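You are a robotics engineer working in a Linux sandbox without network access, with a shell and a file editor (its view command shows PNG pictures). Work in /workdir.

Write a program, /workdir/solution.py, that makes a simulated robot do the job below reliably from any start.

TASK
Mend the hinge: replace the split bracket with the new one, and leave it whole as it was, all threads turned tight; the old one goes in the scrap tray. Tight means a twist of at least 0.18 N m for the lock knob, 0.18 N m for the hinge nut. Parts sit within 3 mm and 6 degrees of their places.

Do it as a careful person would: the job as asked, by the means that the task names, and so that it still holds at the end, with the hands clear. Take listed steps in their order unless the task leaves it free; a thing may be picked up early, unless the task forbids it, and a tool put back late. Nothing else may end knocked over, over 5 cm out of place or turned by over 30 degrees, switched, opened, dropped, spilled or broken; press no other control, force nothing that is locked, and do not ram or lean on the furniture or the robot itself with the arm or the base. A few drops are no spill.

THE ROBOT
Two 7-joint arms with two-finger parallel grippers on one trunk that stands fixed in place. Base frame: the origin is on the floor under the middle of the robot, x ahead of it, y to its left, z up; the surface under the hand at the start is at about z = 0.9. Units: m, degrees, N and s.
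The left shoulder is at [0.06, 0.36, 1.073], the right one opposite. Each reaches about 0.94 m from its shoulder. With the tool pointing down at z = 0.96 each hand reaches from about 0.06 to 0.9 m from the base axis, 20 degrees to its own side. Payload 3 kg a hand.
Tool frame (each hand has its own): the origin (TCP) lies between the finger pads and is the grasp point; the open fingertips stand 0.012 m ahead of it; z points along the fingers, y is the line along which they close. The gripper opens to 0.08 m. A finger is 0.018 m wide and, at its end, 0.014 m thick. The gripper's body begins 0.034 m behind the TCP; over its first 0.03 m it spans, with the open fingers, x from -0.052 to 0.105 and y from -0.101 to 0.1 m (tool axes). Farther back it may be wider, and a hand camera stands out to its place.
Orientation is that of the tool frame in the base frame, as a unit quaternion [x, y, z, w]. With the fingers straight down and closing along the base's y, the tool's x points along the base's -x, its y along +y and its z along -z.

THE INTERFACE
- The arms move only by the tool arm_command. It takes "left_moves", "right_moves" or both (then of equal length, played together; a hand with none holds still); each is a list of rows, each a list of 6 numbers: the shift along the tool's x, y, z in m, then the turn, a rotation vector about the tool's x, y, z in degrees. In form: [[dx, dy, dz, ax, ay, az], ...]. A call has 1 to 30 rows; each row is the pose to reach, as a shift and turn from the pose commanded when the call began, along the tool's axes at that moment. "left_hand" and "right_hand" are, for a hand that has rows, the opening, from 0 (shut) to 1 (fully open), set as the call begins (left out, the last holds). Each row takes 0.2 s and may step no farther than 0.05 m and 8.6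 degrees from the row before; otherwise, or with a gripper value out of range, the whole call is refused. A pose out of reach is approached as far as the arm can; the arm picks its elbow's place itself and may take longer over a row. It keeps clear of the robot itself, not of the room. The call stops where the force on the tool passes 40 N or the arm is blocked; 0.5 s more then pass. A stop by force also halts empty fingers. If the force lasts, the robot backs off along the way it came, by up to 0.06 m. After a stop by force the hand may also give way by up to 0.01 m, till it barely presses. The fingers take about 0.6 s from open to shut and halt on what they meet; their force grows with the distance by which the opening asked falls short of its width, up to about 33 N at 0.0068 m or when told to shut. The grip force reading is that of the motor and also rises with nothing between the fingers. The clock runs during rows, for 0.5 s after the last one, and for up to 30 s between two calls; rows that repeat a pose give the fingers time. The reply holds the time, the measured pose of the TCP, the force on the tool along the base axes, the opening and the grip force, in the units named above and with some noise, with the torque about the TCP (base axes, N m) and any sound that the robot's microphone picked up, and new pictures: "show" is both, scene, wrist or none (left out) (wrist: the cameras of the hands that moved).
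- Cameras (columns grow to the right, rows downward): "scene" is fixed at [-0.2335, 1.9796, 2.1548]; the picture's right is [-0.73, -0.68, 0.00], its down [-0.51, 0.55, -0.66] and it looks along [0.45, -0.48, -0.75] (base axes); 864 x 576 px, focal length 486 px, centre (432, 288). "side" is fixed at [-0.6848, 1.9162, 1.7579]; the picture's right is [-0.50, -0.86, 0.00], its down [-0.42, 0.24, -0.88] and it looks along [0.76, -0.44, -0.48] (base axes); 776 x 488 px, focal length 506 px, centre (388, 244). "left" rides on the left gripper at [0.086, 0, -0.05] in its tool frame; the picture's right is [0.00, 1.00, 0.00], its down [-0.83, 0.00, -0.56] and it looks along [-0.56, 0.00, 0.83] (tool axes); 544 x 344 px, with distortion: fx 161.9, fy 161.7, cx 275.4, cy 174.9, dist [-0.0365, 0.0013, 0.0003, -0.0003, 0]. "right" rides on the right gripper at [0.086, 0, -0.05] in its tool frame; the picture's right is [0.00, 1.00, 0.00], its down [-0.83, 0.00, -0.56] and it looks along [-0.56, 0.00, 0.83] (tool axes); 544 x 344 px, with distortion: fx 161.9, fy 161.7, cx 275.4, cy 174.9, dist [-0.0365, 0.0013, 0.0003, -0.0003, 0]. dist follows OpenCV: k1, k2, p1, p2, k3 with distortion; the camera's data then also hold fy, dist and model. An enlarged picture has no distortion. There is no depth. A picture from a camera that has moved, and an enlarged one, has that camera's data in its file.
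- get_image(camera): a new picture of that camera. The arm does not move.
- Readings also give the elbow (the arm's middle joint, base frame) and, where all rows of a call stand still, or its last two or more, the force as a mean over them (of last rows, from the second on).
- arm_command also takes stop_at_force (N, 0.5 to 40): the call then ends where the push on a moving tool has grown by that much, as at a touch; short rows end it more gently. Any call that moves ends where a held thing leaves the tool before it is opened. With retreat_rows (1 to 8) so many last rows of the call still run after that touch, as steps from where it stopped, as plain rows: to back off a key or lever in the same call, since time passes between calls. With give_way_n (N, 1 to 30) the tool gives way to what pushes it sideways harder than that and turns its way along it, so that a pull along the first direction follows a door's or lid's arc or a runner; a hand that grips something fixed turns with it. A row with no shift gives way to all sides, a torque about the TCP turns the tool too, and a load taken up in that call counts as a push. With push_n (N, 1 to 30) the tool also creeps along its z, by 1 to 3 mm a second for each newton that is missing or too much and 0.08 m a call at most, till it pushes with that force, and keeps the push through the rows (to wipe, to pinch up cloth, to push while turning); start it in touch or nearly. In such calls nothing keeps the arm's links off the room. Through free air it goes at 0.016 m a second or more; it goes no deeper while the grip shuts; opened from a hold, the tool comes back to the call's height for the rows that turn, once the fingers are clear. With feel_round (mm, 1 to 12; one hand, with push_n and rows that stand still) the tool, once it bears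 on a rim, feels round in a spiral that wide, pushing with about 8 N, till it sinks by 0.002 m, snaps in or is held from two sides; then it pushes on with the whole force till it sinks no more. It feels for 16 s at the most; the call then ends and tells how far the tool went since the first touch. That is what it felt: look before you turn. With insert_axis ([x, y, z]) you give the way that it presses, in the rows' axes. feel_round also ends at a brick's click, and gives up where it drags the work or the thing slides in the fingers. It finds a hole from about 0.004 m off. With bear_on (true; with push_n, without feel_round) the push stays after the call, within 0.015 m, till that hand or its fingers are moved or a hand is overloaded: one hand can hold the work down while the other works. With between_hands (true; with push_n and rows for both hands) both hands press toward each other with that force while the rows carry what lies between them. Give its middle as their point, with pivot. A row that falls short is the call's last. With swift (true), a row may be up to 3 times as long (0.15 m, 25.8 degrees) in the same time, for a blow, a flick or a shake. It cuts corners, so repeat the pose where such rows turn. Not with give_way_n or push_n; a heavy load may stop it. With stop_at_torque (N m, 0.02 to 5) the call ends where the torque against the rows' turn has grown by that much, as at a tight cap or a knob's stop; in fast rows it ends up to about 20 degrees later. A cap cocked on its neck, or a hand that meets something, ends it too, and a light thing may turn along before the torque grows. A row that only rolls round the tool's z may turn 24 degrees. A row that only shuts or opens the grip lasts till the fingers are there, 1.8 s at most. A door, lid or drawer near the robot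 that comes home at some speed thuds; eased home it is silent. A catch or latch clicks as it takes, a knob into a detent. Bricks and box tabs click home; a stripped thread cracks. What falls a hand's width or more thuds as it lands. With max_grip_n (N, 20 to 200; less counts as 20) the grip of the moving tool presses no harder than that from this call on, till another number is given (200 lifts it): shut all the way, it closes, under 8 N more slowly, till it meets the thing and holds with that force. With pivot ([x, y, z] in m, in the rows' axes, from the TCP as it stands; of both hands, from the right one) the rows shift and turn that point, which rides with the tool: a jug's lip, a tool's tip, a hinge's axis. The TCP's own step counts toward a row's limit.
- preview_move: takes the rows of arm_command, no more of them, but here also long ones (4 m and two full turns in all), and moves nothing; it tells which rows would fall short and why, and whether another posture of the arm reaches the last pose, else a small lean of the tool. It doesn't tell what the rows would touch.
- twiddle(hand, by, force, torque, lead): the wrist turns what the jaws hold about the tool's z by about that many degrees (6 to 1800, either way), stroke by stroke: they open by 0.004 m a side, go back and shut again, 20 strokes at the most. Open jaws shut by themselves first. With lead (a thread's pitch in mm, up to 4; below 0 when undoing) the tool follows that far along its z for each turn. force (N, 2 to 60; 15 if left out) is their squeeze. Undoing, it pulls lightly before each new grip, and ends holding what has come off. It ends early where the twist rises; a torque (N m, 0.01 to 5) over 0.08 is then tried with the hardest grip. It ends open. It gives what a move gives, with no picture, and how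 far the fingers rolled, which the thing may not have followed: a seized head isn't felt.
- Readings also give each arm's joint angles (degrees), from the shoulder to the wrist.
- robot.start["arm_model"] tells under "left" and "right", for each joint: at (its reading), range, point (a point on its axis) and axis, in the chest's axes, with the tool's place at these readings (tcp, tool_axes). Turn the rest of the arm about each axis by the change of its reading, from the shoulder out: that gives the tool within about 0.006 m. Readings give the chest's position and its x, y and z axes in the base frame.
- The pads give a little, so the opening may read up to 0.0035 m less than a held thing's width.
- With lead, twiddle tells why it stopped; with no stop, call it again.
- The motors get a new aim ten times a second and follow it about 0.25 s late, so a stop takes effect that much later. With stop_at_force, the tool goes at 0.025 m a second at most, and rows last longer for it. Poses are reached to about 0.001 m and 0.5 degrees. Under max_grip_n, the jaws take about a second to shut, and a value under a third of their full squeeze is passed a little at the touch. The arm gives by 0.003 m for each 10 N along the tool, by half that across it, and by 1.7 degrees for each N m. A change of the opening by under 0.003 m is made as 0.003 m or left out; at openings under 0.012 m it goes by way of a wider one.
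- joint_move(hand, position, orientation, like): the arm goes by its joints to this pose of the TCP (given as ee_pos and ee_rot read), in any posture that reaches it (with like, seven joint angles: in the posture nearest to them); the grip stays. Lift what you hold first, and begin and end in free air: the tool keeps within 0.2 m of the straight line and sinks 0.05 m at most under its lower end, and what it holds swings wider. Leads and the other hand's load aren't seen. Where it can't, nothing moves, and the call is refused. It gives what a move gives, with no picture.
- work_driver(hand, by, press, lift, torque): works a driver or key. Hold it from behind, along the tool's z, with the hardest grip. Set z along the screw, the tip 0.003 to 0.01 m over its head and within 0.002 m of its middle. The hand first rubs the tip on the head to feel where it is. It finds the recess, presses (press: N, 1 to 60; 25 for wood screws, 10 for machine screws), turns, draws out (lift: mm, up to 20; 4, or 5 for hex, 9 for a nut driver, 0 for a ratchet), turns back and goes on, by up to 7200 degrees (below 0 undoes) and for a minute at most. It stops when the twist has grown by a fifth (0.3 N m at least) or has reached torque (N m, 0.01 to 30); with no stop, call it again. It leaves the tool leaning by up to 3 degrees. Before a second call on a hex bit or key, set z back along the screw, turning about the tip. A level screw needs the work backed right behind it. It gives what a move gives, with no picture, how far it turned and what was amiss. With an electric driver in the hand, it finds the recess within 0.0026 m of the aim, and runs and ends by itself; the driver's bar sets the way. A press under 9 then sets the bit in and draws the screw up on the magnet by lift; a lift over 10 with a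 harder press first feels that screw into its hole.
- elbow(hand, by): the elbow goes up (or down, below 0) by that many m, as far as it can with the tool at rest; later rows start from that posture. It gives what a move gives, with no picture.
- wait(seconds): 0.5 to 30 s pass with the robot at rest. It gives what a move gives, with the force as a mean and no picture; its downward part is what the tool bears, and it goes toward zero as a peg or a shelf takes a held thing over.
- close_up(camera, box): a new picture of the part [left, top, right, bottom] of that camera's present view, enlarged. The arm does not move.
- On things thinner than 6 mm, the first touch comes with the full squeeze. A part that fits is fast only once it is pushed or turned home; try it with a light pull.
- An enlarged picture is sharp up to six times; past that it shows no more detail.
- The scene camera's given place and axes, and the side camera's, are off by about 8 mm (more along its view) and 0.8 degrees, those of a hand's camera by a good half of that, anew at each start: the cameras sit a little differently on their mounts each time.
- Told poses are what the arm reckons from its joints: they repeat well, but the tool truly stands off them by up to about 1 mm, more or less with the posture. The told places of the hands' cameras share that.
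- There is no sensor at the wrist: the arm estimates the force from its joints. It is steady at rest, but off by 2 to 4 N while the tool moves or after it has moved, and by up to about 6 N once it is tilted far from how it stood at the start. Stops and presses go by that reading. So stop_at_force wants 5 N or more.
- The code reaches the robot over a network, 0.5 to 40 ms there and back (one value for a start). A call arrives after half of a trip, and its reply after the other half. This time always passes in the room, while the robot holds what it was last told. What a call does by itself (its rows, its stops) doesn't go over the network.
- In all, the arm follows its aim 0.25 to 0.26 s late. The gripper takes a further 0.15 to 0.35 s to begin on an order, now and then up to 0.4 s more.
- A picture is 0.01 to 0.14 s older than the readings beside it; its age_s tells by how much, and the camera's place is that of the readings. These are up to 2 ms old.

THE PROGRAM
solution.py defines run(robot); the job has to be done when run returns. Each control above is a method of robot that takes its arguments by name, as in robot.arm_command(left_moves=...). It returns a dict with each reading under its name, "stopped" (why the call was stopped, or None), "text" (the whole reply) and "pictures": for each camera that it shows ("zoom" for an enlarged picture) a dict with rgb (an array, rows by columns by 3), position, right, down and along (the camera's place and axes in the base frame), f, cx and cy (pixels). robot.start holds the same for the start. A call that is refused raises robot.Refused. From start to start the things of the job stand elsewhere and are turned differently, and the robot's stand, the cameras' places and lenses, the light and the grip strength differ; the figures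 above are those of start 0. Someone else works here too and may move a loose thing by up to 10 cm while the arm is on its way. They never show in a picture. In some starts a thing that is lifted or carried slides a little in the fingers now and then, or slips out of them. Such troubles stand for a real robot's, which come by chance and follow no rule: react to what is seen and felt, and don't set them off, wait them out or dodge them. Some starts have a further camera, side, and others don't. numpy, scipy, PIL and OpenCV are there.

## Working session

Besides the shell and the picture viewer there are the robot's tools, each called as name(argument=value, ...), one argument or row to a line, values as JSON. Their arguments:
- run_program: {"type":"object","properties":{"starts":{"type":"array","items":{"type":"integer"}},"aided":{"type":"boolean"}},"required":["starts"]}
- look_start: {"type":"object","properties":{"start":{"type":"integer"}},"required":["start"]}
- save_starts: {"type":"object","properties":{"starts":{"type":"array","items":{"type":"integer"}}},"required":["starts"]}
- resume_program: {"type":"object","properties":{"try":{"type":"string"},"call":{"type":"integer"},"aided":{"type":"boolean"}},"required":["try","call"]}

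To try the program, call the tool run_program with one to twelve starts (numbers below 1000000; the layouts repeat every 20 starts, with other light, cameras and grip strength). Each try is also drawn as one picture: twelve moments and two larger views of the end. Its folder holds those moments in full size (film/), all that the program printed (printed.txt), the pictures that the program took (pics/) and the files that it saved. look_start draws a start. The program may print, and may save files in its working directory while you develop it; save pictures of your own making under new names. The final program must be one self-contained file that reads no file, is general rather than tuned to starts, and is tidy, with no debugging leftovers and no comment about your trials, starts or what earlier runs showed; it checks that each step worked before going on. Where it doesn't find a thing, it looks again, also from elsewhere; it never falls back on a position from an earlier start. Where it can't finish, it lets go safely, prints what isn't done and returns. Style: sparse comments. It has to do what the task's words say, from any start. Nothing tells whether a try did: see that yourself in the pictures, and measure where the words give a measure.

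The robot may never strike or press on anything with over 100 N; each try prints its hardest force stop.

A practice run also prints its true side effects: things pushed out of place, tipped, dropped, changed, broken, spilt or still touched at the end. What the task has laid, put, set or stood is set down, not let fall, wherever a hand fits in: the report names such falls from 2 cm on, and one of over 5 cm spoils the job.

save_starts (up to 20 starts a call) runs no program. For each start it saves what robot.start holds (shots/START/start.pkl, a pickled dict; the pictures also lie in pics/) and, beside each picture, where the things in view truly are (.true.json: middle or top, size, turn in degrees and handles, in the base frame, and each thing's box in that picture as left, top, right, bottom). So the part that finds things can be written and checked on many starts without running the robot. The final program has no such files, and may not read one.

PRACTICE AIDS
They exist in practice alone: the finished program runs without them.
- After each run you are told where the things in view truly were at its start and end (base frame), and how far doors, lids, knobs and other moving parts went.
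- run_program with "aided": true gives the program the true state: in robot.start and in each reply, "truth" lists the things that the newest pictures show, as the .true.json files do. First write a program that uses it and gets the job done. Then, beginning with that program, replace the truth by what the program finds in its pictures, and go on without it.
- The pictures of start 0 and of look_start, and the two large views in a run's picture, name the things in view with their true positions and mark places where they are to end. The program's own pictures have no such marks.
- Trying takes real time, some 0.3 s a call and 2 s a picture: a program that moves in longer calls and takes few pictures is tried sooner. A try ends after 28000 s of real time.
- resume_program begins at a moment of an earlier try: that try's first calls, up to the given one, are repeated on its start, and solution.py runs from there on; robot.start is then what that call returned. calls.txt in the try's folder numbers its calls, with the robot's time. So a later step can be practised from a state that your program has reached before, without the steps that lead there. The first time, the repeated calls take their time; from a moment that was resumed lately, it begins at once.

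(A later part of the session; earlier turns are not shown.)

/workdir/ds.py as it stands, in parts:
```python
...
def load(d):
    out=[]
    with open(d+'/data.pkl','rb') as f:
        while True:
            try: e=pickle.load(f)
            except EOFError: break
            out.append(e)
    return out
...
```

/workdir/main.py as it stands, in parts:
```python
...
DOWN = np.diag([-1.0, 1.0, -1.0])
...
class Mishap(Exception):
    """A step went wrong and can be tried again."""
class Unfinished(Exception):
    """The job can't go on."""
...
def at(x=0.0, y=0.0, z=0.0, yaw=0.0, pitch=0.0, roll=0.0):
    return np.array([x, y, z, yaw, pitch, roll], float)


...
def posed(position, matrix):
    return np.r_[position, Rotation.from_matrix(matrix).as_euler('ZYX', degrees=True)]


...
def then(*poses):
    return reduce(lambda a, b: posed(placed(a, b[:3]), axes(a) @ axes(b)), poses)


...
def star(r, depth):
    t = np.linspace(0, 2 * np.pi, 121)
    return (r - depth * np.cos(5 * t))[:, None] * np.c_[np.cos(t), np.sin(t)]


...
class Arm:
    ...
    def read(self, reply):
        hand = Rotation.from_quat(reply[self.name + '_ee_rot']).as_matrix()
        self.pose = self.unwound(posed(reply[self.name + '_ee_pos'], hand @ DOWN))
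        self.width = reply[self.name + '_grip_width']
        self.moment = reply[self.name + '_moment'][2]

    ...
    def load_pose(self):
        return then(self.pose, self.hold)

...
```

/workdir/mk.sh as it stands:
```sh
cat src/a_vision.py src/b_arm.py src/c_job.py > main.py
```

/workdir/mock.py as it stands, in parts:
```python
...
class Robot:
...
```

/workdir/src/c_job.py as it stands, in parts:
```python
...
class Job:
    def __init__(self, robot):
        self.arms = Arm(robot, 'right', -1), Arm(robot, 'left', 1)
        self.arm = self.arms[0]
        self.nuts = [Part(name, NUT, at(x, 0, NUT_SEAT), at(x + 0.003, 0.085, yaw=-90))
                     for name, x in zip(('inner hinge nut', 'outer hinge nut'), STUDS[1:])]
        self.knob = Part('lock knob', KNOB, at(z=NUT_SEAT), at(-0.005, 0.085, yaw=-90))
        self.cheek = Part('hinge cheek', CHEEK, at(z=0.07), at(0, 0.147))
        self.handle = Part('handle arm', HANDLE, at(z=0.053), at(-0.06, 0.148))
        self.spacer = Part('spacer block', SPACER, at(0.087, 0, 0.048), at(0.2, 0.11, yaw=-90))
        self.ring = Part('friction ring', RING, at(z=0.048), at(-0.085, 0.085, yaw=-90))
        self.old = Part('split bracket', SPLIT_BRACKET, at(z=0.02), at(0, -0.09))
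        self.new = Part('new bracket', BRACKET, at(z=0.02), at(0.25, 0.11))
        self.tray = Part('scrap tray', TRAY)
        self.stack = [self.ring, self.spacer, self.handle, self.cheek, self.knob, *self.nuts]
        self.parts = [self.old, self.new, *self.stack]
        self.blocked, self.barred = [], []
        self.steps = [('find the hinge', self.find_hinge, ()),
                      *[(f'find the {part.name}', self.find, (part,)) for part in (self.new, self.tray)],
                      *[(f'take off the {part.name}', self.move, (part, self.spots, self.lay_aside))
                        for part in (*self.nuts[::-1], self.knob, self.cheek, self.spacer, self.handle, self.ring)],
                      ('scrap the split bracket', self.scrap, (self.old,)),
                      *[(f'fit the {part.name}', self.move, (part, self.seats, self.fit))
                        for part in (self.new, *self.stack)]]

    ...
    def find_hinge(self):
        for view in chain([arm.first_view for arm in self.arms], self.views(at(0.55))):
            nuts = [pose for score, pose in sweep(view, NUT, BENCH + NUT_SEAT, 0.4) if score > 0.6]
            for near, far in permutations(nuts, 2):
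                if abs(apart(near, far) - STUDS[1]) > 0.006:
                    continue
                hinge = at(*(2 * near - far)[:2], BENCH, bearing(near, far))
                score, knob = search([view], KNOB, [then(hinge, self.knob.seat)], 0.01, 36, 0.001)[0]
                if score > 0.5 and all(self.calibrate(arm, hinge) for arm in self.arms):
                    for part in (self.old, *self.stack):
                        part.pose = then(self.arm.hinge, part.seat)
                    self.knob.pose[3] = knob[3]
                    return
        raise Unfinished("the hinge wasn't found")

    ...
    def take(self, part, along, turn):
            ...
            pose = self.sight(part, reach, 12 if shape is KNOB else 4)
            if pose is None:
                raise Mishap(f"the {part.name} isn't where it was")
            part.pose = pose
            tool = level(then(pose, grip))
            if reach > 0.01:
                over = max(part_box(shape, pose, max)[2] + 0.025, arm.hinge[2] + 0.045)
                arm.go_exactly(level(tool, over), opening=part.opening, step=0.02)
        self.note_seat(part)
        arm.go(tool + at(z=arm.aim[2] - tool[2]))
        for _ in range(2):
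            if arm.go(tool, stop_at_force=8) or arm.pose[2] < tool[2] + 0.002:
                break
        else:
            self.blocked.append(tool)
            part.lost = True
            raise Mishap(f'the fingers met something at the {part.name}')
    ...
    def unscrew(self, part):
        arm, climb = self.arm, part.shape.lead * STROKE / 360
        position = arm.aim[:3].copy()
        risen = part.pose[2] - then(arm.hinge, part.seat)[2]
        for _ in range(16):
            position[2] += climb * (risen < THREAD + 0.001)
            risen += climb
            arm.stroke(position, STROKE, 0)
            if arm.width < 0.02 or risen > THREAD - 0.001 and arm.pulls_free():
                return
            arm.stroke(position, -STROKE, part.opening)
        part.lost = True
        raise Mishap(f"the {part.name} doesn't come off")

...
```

```bash
cd /workdir && cat mock.py && cat t.py | head -50
```

```text
"""A crude stand-in for the robot, to catch logic errors."""
import sys,glob,json,pickle,time,importlib
import numpy as np, cv2
from scipy.spatial.transform import Rotation
import main as m
from main import at,then,inverse,axes,placed,posed,DOWN,apart,wrap,level,circle,slab,hull,star
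class Refused(Exception): pass
GEO=dict(nut=[(circle(12.8),6,16,(215,160,50),[(0,3.3)])],knob=[(star(19.8,2.3),9.6,21,(200,170,30),[]),(star(17.8,2.3),21,23,(230,200,30),[])],
 cheek=[(hull(circle(23),circle(15,116)),0,8,(210,50,50),[(0,4.2),(58,3.2),(116,3.2)])],spacer=[(slab(-43,43,13,5),0,22,(30,60,140),[(-29,3.5),(29,3.5)])],
 handle=[(m.HEAD_LINE,3,17,(90,90,95),[(0,4.5)]),(slab(-170,-40,11,3),0,20,(200,200,200),[])],ring=[(circle(21.8),0,8,(230,230,220),[(0,4.5)])],
 old=[(m.BRACKET_LINE,0,28,(25,25,30),[(0,4.5),(58,3.5),(116,3.5)])],new=[(m.BRACKET_LINE,0,28,(30,30,35),[(0,4.5),(58,3.7),(116,3.7)])],
 tray=[(slab(-123.5,123.5,48.5,8),29.9,30,(130,140,150),[])])
SH=dict(nutA=m.NUT,nutB=m.NUT,knob=m.KNOB,cheek=m.CHEEK,spacer=m.SPACER,handle=m.HANDLE,ring=m.RING,old=m.SPLIT_BRACKET,new=m.BRACKET,tray=m.TRAY)
SEAT=dict(nutA=at(.058,0,.078),nutB=at(.116,0,.078),knob=at(z=.078),cheek=at(z=.07),spacer=at(.087,0,.048),handle=at(z=.053),ring=at(z=.048),old=at(z=.02),new=at(z=.02))
class Robot:
    Refused=Refused
    def __init__(s,st,trouble=0):
        s.rng=np.random.default_rng(st); s.trouble=trouble; T={}
        for f in glob.glob(f'shots/{st%20}/pics/*.true.json'):
            for t in json.load(open(f))['things']: T[t['name']]=t
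        d=pickle.load(open(f'shots/{st%20}/start.pkl','rb')); s.lens={k:v for k,v in d['pictures']['left'].items() if k!='rgb'}
        sp=T['spacer block']['centre']; s.H=at(sp[0],sp[1]-.087,.9,90)
        s.P={k:then(s.H,v) for k,v in SEAT.items()}
        b=T['bracket']; s.P['new']=then(at(*b['centre'][:2],.9,b['yaw']+180),at(-.077)); s.P['tray']=s.H+at(-.065,-.35)
        s.depth=dict(nutA=.006,nutB=.006,knob=.006)
        s.A={a:dict(p=np.array(d[a+'_ee_pos']),R=DOWN.copy(),w=.08,held=None,M=0,mount=np.r_[s.rng.normal(0,.003,3),s.rng.normal(0,.005,3)]) for a in ('left','right')}
        for a in s.A.values(): a['cp']=a['p'].copy()
        s.t=0; s.n=0; s.pics=0; s.ev=[]; s.start=s.reply(); s.start['pictures']={a:s.render(a,dict(s.lens),(544,344)) for a in s.A}
    def reply(s,stopped=None,text=''):
        o=dict(stopped=stopped,text=text,time_s=s.t)
        for n,a in s.A.items():
            o[n+'_ee_pos']=a['p']+s.rng.normal(0,1e-4,3); o[n+'_ee_rot']=Rotation.from_matrix(a['R']).as_quat(); o[n+'_grip_width']=a['w']; o[n+'_moment']=[0,0,a['M']+s.rng.normal(0,.05)]; o[n+'_force']=[0,0,0]
        return o
    def tool(s,a): return posed(a['p'],a['R']@DOWN)
    def render(s,n,lens,size):
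        a=s.A[n]; lens['rgb']=np.zeros((8,8,3)); v=m.View(lens,s.tool(a),a['mount']); im=np.full((size[1],size[0],3),(70,60,50),'u1'); L=[]
        for k,p in s.P.items():
            for g in GEO[k.rstrip('AB')]: L.append((0 if k=='tray' else p[2]+g[2]/1000,k,p,g))
        for _,k,p,(line,z0,z1,col,hs) in sorted(L,key=lambda x:x[0]):
            if ((then(p,SH[k].middle)[:3]-v.eye)@v.axes[:,2])<.05: continue
            line=np.array(line,float); line=np.vstack([np.linspace(x,y,max(2,int(np.linalg.norm(x-y)/8))) for x,y in zip(line,np.roll(line,-1,0))])
            pr=lambda l,z:np.clip(v.project(placed(p,np.c_[l,np.full(len(l),z)]/1000))*16,-3e4,3e4).astype('i4')
            lo,hi=pr(line,z0),pr(line,z1)
            for i in range(len(lo)): cv2.fillPoly(im,[np.array([lo[i-1],lo[i],hi[i],hi[i-1]])],[c*(.55 if z0!=21 else .9) for c in col],cv2.LINE_AA,4)
            cv2.fillPoly(im,[hi],col,cv2.LINE_AA,4)
            for x,r in hs: cv2.fillPoly(im,[pr(circle(r,x),z1)],(100,90,80) if k in('old','new') else (10,10,10),cv2.LINE_AA,4)
            if k=='new':
                for x in (136.8,160): cv2.polylines(im,[pr(np.array([[x,-14],[x,14]]),28)],False,(90,90,90),1,cv2.LINE_AA,4)
        lens['rgb']=np.clip(im+s.rng.normal(0,2,im.shape),0,255).astype('u1'); s.pics+=1; s.last=lens['rgb']; return lens
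    def get_image(s,camera): return dict(s.reply(),pictures={camera:s.render(camera,dict(s.lens),(544,344))})
    def close_up(s,camera,box):
        l,t,r,b=box; assert 0<=l<r<=544 and 0<=t<b<=344,box
        z=min(544/(r-l),346/(b-t)); L=s.lens; cx,cy=(l+r)/2,(t+b)/2
        return dict(s.reply(),pictures=dict(zoom=s.render(camera,dict(f=L['f']*z,cx=272+(L['cx']-cx)*z,cy=173+(L['cy']-cy)*z),(544,346))))
    def floor(s,k,p):
        q=then(inverse(s.H),p)
        if k in SEAT:
            e=then(inverse(SEAT[k]),q)
            if np.linalg.norm(e[:2])<.002 and (SH[k].repeat<180 or abs(wrap(e[3]*360/SH[k].repeat))<3): return .9+SEAT[k][2]+(.006 if k in s.depth else 0)
            if np.linalg.norm(e[:2])<.012: return .986
        e=then(inverse(s.P['tray']),p,SH[k].middle)
        return .904 if abs(e[0])<.12 and abs(e[1])<.045 else .9
    def drop(s,a):
        k=a['held'][0]; a['held']=None
        if s.depth.get(k,0)>0: return
        z=s.floor(k,s.P[k])
        if z==.986: s.P[k][0]-=.05; z=.9
        if s.P[k][2]-z>.004: s.ev.append('fall %s %.3f'%(k,s.P[k][2]-z))
        s.P[k]=level(s.P[k],z)
    def arm_command(s,**kw):
        n='left' if 'left_moves' in kw else 'right'; a=s.A[n]; rows=np.array(kw[n+'_moves']); s.n+=1
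        if not 1<=len(rows)<=30: raise Refused('rows %d'%len(rows))
        d=np.diff(np.vstack([np.zeros(6),rows]),axis=0); sw=3 if kw.get('swift') else 1
        for r in d:
            if np.linalg.norm(r[:3])>.05*sw or np.linalg.norm(r[3:])>(24.001 if np.abs(r[3:5]).max()<1e-9 and np.linalg.norm(r[:3])<.0005 else 8.6*sw): s.ev.append('REFUSED %s'%r); raise Refused('step')
        if n+'_hand' in kw:
            w=kw[n+'_hand']*.08
            if w>0:
                if a['held']: s.drop(a)
                a['w']=w; a['M']=0
            elif not a['held']:
                a['w']=0
                for k,p in sorted(s.P.items(),key=lambda x:-x[1][2]):
                    e=then(inverse(p),s.tool(a))
                    if k!='tray' and abs(e[0]-SH[k].middle[0])<SH[k].length/2 and abs(e[1])<.006 and abs(e[2]-SH[k].rise)<.005:
                        a['held']=k,inverse(e); g=SH[k].grips; a['w']=g[min(g,key=lambda x:abs(x-e[0]))]; break
        p0,R0=a['cp'].copy(),a['R'].copy(); prev=np.zeros(6); s.t+=.5
        for i,r in enumerate(rows):
            sub=max(1,int(np.linalg.norm((r-prev)[:3])/.002)); s.t+=max(.2,np.linalg.norm((r-prev)[:3])/.025*('stop_at_force' in kw))
            for u in range(1,sub+1):
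                q=prev+(r-prev)*u/sub; a['cp']=p0+R0@q[:3]; a['p']=a['cp'].copy(); a['R']=R0@Rotation.from_rotvec(q[3:],degrees=True).as_matrix(); turn=(r-prev)[5]/sub
                sh=np.array([.06,.36 if n=='left' else -.36])
                if np.linalg.norm(a['p'][:2]-sh)>.09+np.sqrt(.715**2-(a['p'][2]-.863)**2): s.ev.append('REACH'); a['cp']=a['p']=p0; return s.reply(None,'out of reach')
                if not a['held']: continue
                k,h=a['held']; p=then(s.tool(a),h); z=s.floor(k,p)
                if k in s.depth and (s.depth[k]>0 or (turn>0 and abs(p[2]-z)<.002 and .98<z<.985)):
                    s.depth[k]+=turn/360*SH[k].lead; a['M']=0
                    if s.depth[k]>=.006:
                        s.depth[k]=.006; a['M']=.5
                        if 'stop_at_torque' in kw and turn>0: return s.reply('the torque grew by the amount asked')
                    s.P[k]=at(*then(s.H,SEAT[k])[:2],.984-max(s.depth[k],0),p[3]); a['p'][2]+=s.P[k][2]-p[2]; continue
                if p[2]<z and s.P[k][2]>z-.003:
                    a['p'][2]+=z-p[2]; deep=z-p[2]; p[2]=z
                    if deep*3300>kw.get('stop_at_force',40):
                        s.P[k]=p; a['cp']=a['p'].copy(); return s.reply("the force on the tool changed by as much as was asked; the commanded pose now lies on the row's line" if 'stop_at_force' in kw else 'passed its limit')
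                moved=np.linalg.norm((p-s.P[k])[:3]); s.P[k]=p
                if s.rng.random()<s.trouble*moved*.5:
                    s.ev.append('SLIP '+k); s.drop(a); a['w']=0; return s.reply('the held thing left the tool')
                if s.rng.random()<s.trouble*moved: a['held']=k,h+at(*s.rng.normal(0,.002,1),0,-s.rng.uniform(0,.002)); s.ev.append('slide '+k)
            prev=r
        if not a['held'] and s.rng.random()<s.trouble*.1:
            for k,p in s.P.items():
                if p[2]==.9 and k!='tray' and apart(then(p,SH[k].middle),a['p'])<.05 and a['p'][2]>.94:
                    for _ in range(20):
                        q=p+at(*s.rng.uniform(-.07,.07,2),0,s.rng.uniform(-20,20))
                        O=m.boxes_at(s.H,m.STAND)+[m.part_box(SH[j],x,max) for j,x in s.P.items() if j!=k]
                        if m.room([m.part_box(SH[k],q,min)],O)>.015: s.P[k]=q; s.ev.append('MOVE '+k); break
        return s.reply()
if __name__=='__main__':
    for st in map(int,sys.argv[2:]):
        r=Robot(st,float(sys.argv[1])); t0=time.time(); J=m.Job(r); out=[]
        take=J.take; persist=J.persist
        def tk(part,along,turn):
            out.append('%s:%s%s'%(part.name.split()[0][:3],J.arm.name[0].upper(),'' if along==list(part.shape.grips)[0] else along)+("'" if turn==180 else '')); return take(part,along,turn)
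        J.take=tk
        init=m.Mishap.__init__
        m.Mishap.__init__=lambda e,*a: (r.ev.append('! '+str(a[0])),Exception.__init__(e,*a))[1]
        m.print=lambda t: t.startswith('The hinge') or r.ev.insert(0,t[8:])
        J.run()
        bad=[k for k in SEAT if k!='old' and (apart(r.P[k],then(r.H,SEAT[k]))>.003 or abs(r.P[k][2]-.9-SEAT[k][2])>.001)]
        print(st,'t %.0f calls %d pics %d cpu %.0f'%(r.t,r.n,r.pics,time.time()-t0),'BAD %s'%bad if bad else 'ok',' '.join(out)[:200],str([e[:34] for e in r.ev])[:300],flush=True)
from mock import *
np.set_printoptions(precision=4,suppress=True,linewidth=200)
r=Robot(10); J=m.Job(r)
st=J.strain; on=[0]
def f(arm,tool,o,obs):
    c=st(arm,tool,o,obs)
    if on[0]: print(arm.name,tool[:4],'%.2f reach %.3f wrist %.0f gap %.4f'%(c,arm.spare_reach(level(tool,m.TRAVEL)),wrap(tool[3]-arm.easy_yaw(tool)),m.room(m.boxes_at(tool,m.hand_boxes(o)),obs)))
    return c
J.strain=f
ch=m.Arm.check_hold
def c(a):
    o=ch(a)
    if a.load.name[:3] in('han','loc'): print(a.load.name,o,a.hold,r.A[a.name]['held'][1])
    return o
m.Arm.check_hold=c
while 'fit the handle' not in J.steps[0][0]:
    _,s,a=J.steps.pop(0); J.persist(s,*a)
on[0]=1; J.handle.shape.grips={-0.068:.0218}; print(J.choose_grip(J.handle,J.seats)); on[0]=0
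for i in range(3):
    _,s,a=J.steps.pop(0)
    try: s(*a)
    except m.Mishap as e: print(e); break
```

```bash
cd /workdir && python3 - <<'E'
s=open('mock.py').read()
s=s.replace("knob=[(star(19.8,2.3),9.6,21,(200,170,30),[]),(star(17.8,2.3),21,23,(230,200,30),[])]","knob=[(star(19.2,2.3),10.2,22.4,(230,200,30),[])]")
open('mock.py','w').write(s)
E
sh mk.sh; export OMP_NUM_THREADS=1 OPENBLAS_NUM_THREADS=1; (python3 mock.py 0 1 3 10 13 > t1.txt 2>&1 & python3 mock.py 0 17 5 16 0 > t2.txt 2>&1; wait); cut -c1-330 t1.txt t2.txt
```

```text
1 t 739 calls 419 pics 111 cpu 35 ok out:R inn:R loc:R hin:R spa:R han:R fri:R spl:R new:L' fri:L spa:L' han:L' hin:L' loc:R inn:R out:R []
3 t 780 calls 452 pics 122 cpu 39 ok out:R inn:R loc:R hin:R spa:R han:R fri:R fri:R spl:R new:L new:L' fri:L spa:L' han:L' hin:L' loc:R inn:R out:R ["! the friction ring isn't where it"]
10 t 751 calls 432 pics 113 cpu 36 ok out:R inn:R loc:R hin:R spa:R han:R fri:R spl:R new:L' fri:L spa:L' han:L' hin:L' loc:R inn:R out:R []
13 t 880 calls 525 pics 141 cpu 64 ok out:L inn:R loc:R hin:R spa:R han:R fri:R spl:R new:L' fri:R spa:L' spa:L' han:L' han:L' hin:L' loc:R inn:R out:L ['fall spacer 0.041', "! the spacer block isn't seated", 'fall handle 0.046', "! the handle arm isn't seated"]
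17 t 714 calls 402 pics 110 cpu 37 ok out:L inn:R loc:R hin:R spa:R han:R fri:R spl:R new:L' fri:L spa:L' han:L' hin:L' loc:L inn:L out:L []
5 t 789 calls 457 pics 120 cpu 42 ok out:R inn:R loc:R hin:R spa:R han:R fri:R spl:R new:R0.11' new:L' fri:L spa:L' han:L' hin:L' loc:R inn:R out:R []
16 t 784 calls 446 pics 135 cpu 52 ok out:R inn:R loc:R hin:R spa:R han:R fri:R spl:R new:L' fri:L spa:L' han:L' hin:L' loc:R inn:R out:R []
0 t 767 calls 433 pics 120 cpu 42 ok out:R inn:R loc:R hin:R spa:R han:R fri:R spl:R new:L' fri:L spa:L' spa:L' han:L' hin:L' loc:R inn:R out:R ['fall spacer 0.042', "! the spacer block isn't seated"]
```

```bash
cd /workdir && ls runs/007_start0 && ls runs/007_start0/pics | head -8 && cat runs/007_start0/pics/$(ls runs/007_start0/pics | grep zoom.json | head -1) | head -c 700; echo; head -c 900 runs/007_start0/calls.txt; df -h /workdir | tail -1; du -sh runs; python3 - <<'E'
import json,glob
f=sorted(glob.glob('shots/0/pics/*scene*.true.json'))[0]
for t in json.load(open(f))['things']: print({k:v for k,v in t.items() if k in('name','centre','yaw','top')})
E
```

```text
calls.txt
data.pkl
film
film.png
log.txt
pics
printed.txt
solution.py
000_left.json
000_left.png
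000_right.json
000_right.png
000_scene.json
000_scene.png
000_side.json
000_side.png
{"position": [0.5648, 0.0184, 1.1343], "right": [-0.0014, 1.0, 0.0005], "down": [0.8267, 0.0009, 0.5626], "along": [0.5626, 0.0013, -0.8267], "f": 368.2, "cx": 281.2, "cy": 306.4, "age_s": 0.017}
1 0.8 s arm_command
2 3.8 s arm_command
3 6.2 s arm_command
4 6.2 s close_up
5 7.5 s arm_command
6 7.5 s close_up
7 9.1 s arm_command
8 9.1 s close_up
9 12.5 s arm_command
10 12.5 s close_up
11 14.6 s arm_command
12 14.6 s close_up
13 15.9 s arm_command
14 15.9 s close_up
15 16.6 s arm_command
16 18.7 s arm_command
17 20.6 s arm_command
18 25.1 s arm_command
19 25.1 s close_up
20 26.4 s arm_command
21 26.4 s close_up
22 28.0 s arm_command
23 28.0 s close_up
24 31.3 s arm_command
25 31.3 s close_up
26 33.4 s arm_command
27 33.4 s close_up
28 34.8 s arm_command
29 34.8 s close_up
30 36.5 s arm_command
31 38.4 s arm_command
32 38.4 s get_image
33 40.3 s arm_command
34 40.3 s get_image
35 42.3 s arm_command
36 44.6 s arm_command
37 44.6 s close_up
38 46.0 s arm_command
39 46.7 s arm_command
40 47.6 s arm_command
41 48.6 s arm_command
42 48.6 s close_up
43 50.2 s arm_command
44 54.1 s arm_com/dev/vda        252G  2.1G   80G   3% /
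594M	runs
{'name': 'bracket', 'centre': [0.543, 0.311, 0.914], 'yaw': -132.0}
{'name': 'friction ring', 'centre': [0.605, -0.04, 0.952], 'yaw': -90.0}
{'name': 'spacer block', 'centre': [0.605, 0.047, 0.959], 'yaw': -90.0}
{'name': 'handle arm', 'centre': [0.605, -0.113, 0.963], 'yaw': -90.0}
{'name': 'hinge cheek', 'centre': [0.605, 0.014, 0.974], 'yaw': -90.0}
{'name': 'lock knob', 'centre': [0.605, -0.041, 0.99], 'yaw': -90.0}
{'name': 'hinge nut', 'centre': [0.605, 0.018, 0.986], 'yaw': -90.0}
{'name': 'hinge nut', 'centre': [0.605, 0.076, 0.986], 'yaw': -90.0}
{'name': 'split bracket', 'centre': [0.605, 0.037, 0.934], 'yaw': -90.0}
{'name': 'hinge scrap', 'top': [0.54, -0.39, 0.904], 'yaw': -90.0}
{'name': 'hinge stand', 'centre': [0.605, 0.015, 0.943], 'yaw': -90.0}
{'name': 'scrap tray', 'centre': [0.54, -0.39, 0.915], 'yaw': -90.0}
{'name': 'sanding block', 'centre': [0.77, -0.3, 0.915], 'yaw': -10.0}
{'name': 'black filler strip', 'centre': [0.8, -0.196, 0.907], 'yaw': 9.0}
{'name': 'black filler strip', 'centre': [0.8, -0.174, 0.907], 'yaw': 6.0}
{'name': 'black filler strip', 'centre': [0.8, -0.152, 0.907], 'yaw': 3.0}
```

```bash
cd /workdir && cat ds.py | head -50; grep -n "truth" solution.py aided1.py | head -12
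```

```text
import pickle,cv2,numpy as np,glob
def load(d):
    out=[]
    with open(d+'/data.pkl','rb') as f:
        while True:
            try: e=pickle.load(f)
            except EOFError: break
            out.append(e)
    return out
def pic(e):
    p=dict(e['pic']); p['rgb']=cv2.imdecode(p['rgb'],1); return p
def sheet(out,es,cols=4,w=400,gamma=1):
    from mont import mont
    ims=[]
    for e in es:
        im=pic(e)['rgb'][...,::-1].copy() if isinstance(e,dict) else e
        if gamma!=1: im=(255*(im/255.)**gamma).astype('u1')
        if isinstance(e,dict): cv2.putText(im,e['tag']+' '+e['arm'][0],(4,20),0,0.7,(0,255,0),2)
        ims.append(im)
    mont(out,ims,cols,w)
solution.py:84:        tr = o['truth']
solution.py:86:        pickle.dump(dict(tag=tag, arm=s.n, pic=d, truth=tr, p=s.p, R=s.R, w=s.w, t=s.last['time_s']), DATA); DATA.flush()
solution.py:89:# name: truth name, origin offset along yaw, s range, half width, height, seat z, seat s, grasp s, tcp above bottom, opening
solution.py:108:        tr = robot.start['truth']
solution.py:112:        s.pose['new'] = s.pick_truth('new', tr, None)
solution.py:114:    def pick_truth(s, k, tr, near):
solution.py:119:        log('   truth', k, t['centre'], t['yaw'], t['tilt'], t['foot_top_z'])
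solution.py:154:            t = s.pick_truth(k, tr, pos)
solution.py:156:                t = s.pick_truth(k, A.snap('wide ' + k), pos)
solution.py:162:            t = s.pick_truth(k, A.snap('pre ' + k, box(k, pos, th)), pos)
solution.py:170:        t = s.pick_truth(k, A.snap(tag + ' ' + k, box(k, pos, th)), pos)
solution.py:205:        s.pick_truth(k, A.snap('after ' + k, box(k, pos, th)), pos)
```

```bash
cd /workdir && cat > dev.py <<'E'


# ---- development logging ----
import pickle, time, traceback
np.set_printoptions(precision=4, suppress=True, linewidth=220)
_L, _D = open('log.txt', 'w'), open('data.pkl', 'wb')
S = dict(n=0, t=0, truth=[], step='', ev=[], out=[])
def log(*a): print(*a, file=_L, flush=True)
def P(p): return 'None' if p is None else '[%.4f %.4f %.4f | %.1f %.1f %.1f]' % tuple(p)
def true_of(name, pose):
    n = {'new bracket': 'bracket'}.get(name, name.replace('inner ', '').replace('outer ', ''))
    c = [t for t in S['truth'] if t['name'] == n and 'centre' in t]
    if not c or pose is None: return ''
    t = min(c, key=lambda t: np.linalg.norm(np.array(t['centre'][:2]) - pose[:2]))
    return ' TRUE %s yaw %s tilt %s' % (t['centre'], t['yaw'], t.get('tilt'))
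class Spy:
    def __init__(s, r): s.r, s.start, s.Refused = r, r.start, r.Refused
    def arm_command(s, **kw):
        n = 'left' if 'left_moves' in kw else 'right'
        S['n'] += 1
        o = s.r.arm_command(**kw); S['t'] = o['time_s']
        rows = kw.pop(n + '_moves')
        p = posed(o[n + '_ee_pos'], Rotation.from_quat(o[n + '_ee_rot']).as_matrix() @ DOWN)
        snd = [l for l in o['text'].split('\n') if 'sound' in l.lower() or 'heard' in l.lower()]
        log('  #%d %.0fs %s %dr' % (S['n'], S['t'], n[0], len(rows)), np.round(np.array(rows[-1]) * [1e3, 1e3, 1e3, 1, 1, 1], 1).tolist(),
            {k.replace('stop_at_', '').replace(n + '_', ''): round(v, 2) for k, v in kw.items()} or '', '->', P(p), 'w%.1f' % (1000 * o[n + '_grip_width']),
            'F', np.round(o[n + '_force'], 0).tolist(), 'M%.2f' % o[n + '_moment'][2], (o['stopped'] or '')[:60], *snd)
        return o
    def pic(s, o):
        S['n'] += 1; S['truth'] = o.get('truth', []); S['o'] = o
        if S.setdefault('keys', 0) < 1: S['keys'] = 1; log('keys', list(o))
        return o
    def get_image(s, **kw): return s.pic(s.r.get_image(**kw))
    def close_up(s, **kw): return s.pic(s.r.close_up(**kw))
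def hook(cls, name, after, before=None):
    f = getattr(cls, name)
    def g(self, *a, **k):
        if before: before(self, *a, **k)
        o = f(self, *a, **k)
        if after: after(self, o, *a, **k)
        return o
    setattr(cls, name, g)
def _see(arm, v, *a):
    d = dict(v.picture); d['rgb'] = cv2.imencode('.png', d['rgb'])[1]
    pickle.dump(dict(tag='%d' % S['n'], n=S['n'], arm=arm.name, pic=d, truth=S['truth'], tool=v.tool, mount=arm.mount, hinge=arm.hinge,
                     hold=arm.hold, load=arm.load and arm.load.name, step=S['step']), _D); _D.flush()
    log('  #%d picture' % S['n'])
hook(Arm, 'see', _see)
_ff, _fr = fit_flat, fit_free
def fit_flat(*a, **k):
    o = _ff(*a, **k); S['score'] = o[0]; S['fit'] = o[1]; return o
def fit_free(*a, **k):
    o = _fr(*a, **k); S['score'] = o[0][0]; S['fit'] = o[0][1]; return o
def mid(part, p): return None if p is None else then(p, part.shape.middle + at(z=part.shape.height / 2))
hook(Job, 'sight', lambda j, o, part, *a: log('SIGHT', part.name, '%.2f' % S['score'], 'LOST' * (o is None), P(S['fit']), 'was', P(part.pose), 'mid', mid(part, S['fit'])[:3], true_of(part.name, S['fit'])))
hook(Job, 'examine', lambda j, o, part, g, *a: log('EXAMINE', part.name, '%.2f (%.2f)' % (o[0], S['score']), P(S['fit']), 'guess', P(g), 'mid', mid(part, S['fit'])[:3], true_of(part.name, S['fit'])))
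hook(Arm, 'check_hold', lambda a, o: log('HOLD', a.load.name, o, '%.2f' % S['score'], P(a.hold), 'was', P(S['hold']), 'mid', mid(a.load, a.load_pose())[:3], true_of(a.load.name, a.load_pose())), lambda a: S.update(hold=a.hold))
hook(Job, 'calibrate', lambda j, o, a, h: log('CAL', a.name, o, a.mount, P(a.hinge)))
hook(Job, 'press', lambda j, o, g, f: log('PRESS gap %.4f' % o, 'load', P(j.arm.load_pose()), 'goal', P(g)))
hook(Arm, 'twist', lambda a, o, *x: log('TWIST %.2f' % o))
hook(Arm, 'pulls_free', lambda a, o: log('FREE', o))
hook(Job, 'note_seat', lambda j, o, p: log('HINGE', j.arm.name, P(j.arm.hinge)))
hook(Job, 'take', None, lambda j, p, al, t: (log('TAKE', p.name, j.arm.name, al, t, P(p.pose)), S['out'].append(p.name.split()[0][:3] + j.arm.name[0].upper())))
def _step(j, step, *a):
    S['step'] = j.steps[0][0] if j.steps else 'end'; log('STEP', S['step'], '/', step.__name__, 'cpu %.0f' % time.process_time())
hook(Job, 'persist', None, _step)
def _mishap(e, *a):
    Exception.__init__(e, *a); log('MISHAP', a[0]); S['ev'].append('#%d %s' % (S['n'], str(a[0]).replace('the ', '')[:44]))
    if len(S['ev']) > 16: raise Unfinished('too many mishaps (dev)')
Mishap.__init__ = _mishap
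def run(robot):
    try:
        Job(Spy(robot)).run()
    except Exception:
        log(traceback.format_exc()); print(traceback.format_exc()[-300:])
    print('t %.0f' % S['t'], '; '.join(S['ev'])[:420])
E
cat > mk.sh <<'E'
cat src/a_vision.py src/b_arm.py src/c_job.py > main.py
cat main.py dev.py > devsol.py
E
sh mk.sh; mkdir -p /tmp/w && cd /tmp/w && ln -sfn /workdir/shots shots && python3 - <<'E'
import sys; sys.path.insert(0,'/workdir')
import mock, devsol
devsol.run(mock.Robot(2))
E
sed -n '60,75p' log.txt | cut -c1-220; cp /workdir/devsol.py /workdir/solution.py
```

```text
The hinge is mended and the split bracket lies in the scrap tray.
t 753 
  #50 picture
SIGHT outer hinge nut 1.00  [0.6049 0.0261 0.9780 | -45.1 0.0 0.0] was [0.6051 0.0260 0.9780 | -45.1 0.0 0.0] mid [0.6049 0.0261 0.986 ] 
  #51 52s r 5r [0.2, -0.1, 41.0, 0.0, 0.0, 0.0] {'hand': 0.46} -> [0.6048 0.0262 1.0190 | -45.1 0.0 0.0] w36.7 F [0, 0, 0] M-0.09 
  #52 picture
SIGHT outer hinge nut 1.00  [0.6049 0.0260 0.9780 | -45.1 0.0 0.0] was [0.6049 0.0261 0.9780 | -45.1 0.0 0.0] mid [0.6049 0.026  0.986 ] 
HINGE right [0.6050 -0.0900 0.8999 | 90.0 0.0 0.0]
  #53 53s r 1r [-0.1, -0.1, 0.0, 0.0, 0.0, 0.0]  -> [0.6047 0.0261 1.0191 | -45.1 0.0 0.0] w36.7 F [0, 0, 0] M0.02 
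  #54 54s r 1r [0.0, 0.0, 23.0, 0.0, 0.0, 0.0] {'force': 8} -> [0.6049 0.0260 0.9959 | -45.1 0.0 0.0] w36.7 F [0, 0, 0] M0.02 
  #55 57s r 12r [0.0, 0.0, -0.7, 0.0, 0.0, -252.0] {'hand': 0.0} -> [0.6049 0.0260 0.9966 | -153.1 0.0 0.0] w24.7 F [0, 0, 0] M-0.05 
  #56 60s r 12r [0.0, 0.0, 0.0, 0.0, 0.0, 252.0] {'hand': 0.46} -> [0.6050 0.0260 0.9969 | -45.1 0.0 0.0] w36.7 F [0, 0, 0] M-0.06 
  #57 63s r 12r [0.0, 0.0, -0.7, 0.0, 0.0, -252.0] {'hand': 0.0} -> [0.6048 0.0259 0.9973 | -153.1 0.0 0.0] w24.7 F [0, 0, 0] M-0.06 
  #58 66s r 12r [0.0, 0.0, 0.0, 0.0, 0.0, 252.0] {'hand': 0.46} -> [0.6049 0.0260 0.9972 | -45.1 0.0 0.0] w36.7 F [0, 0, 0] M0.05 
  #59 69s r 12r [0.0, 0.0, -0.7, 0.0, 0.0, -252.0] {'hand': 0.0} -> [0.6049 0.0260 0.9982 | -153.1 0.0 0.0] w24.7 F [0, 0, 0] M0.05 
  #60 72s r 12r [0.0, 0.0, 0.0, 0.0, 0.0, 252.0] {'hand': 0.46} -> [0.6049 0.0260 0.9981 | -45.1 0.0 0.0] w36.7 F [0, 0, 0] M0.07 
  #61 74s r 12r [0.0, 0.0, -0.7, 0.0, 0.0, -252.0] {'hand': 0.0} -> [0.6048 0.0259 0.9988 | -153.1 0.0 0.0] w24.7 F [0, 0, 0] M-0.01 
  #62 77s r 12r [0.0, 0.0, 0.0, 0.0, 0.0, 252.0] {'hand': 0.46} -> [0.6048 0.0260 0.9988 | -45.1 0.0 0.0] w36.7 F [0, 0, 0] M0.02 
```

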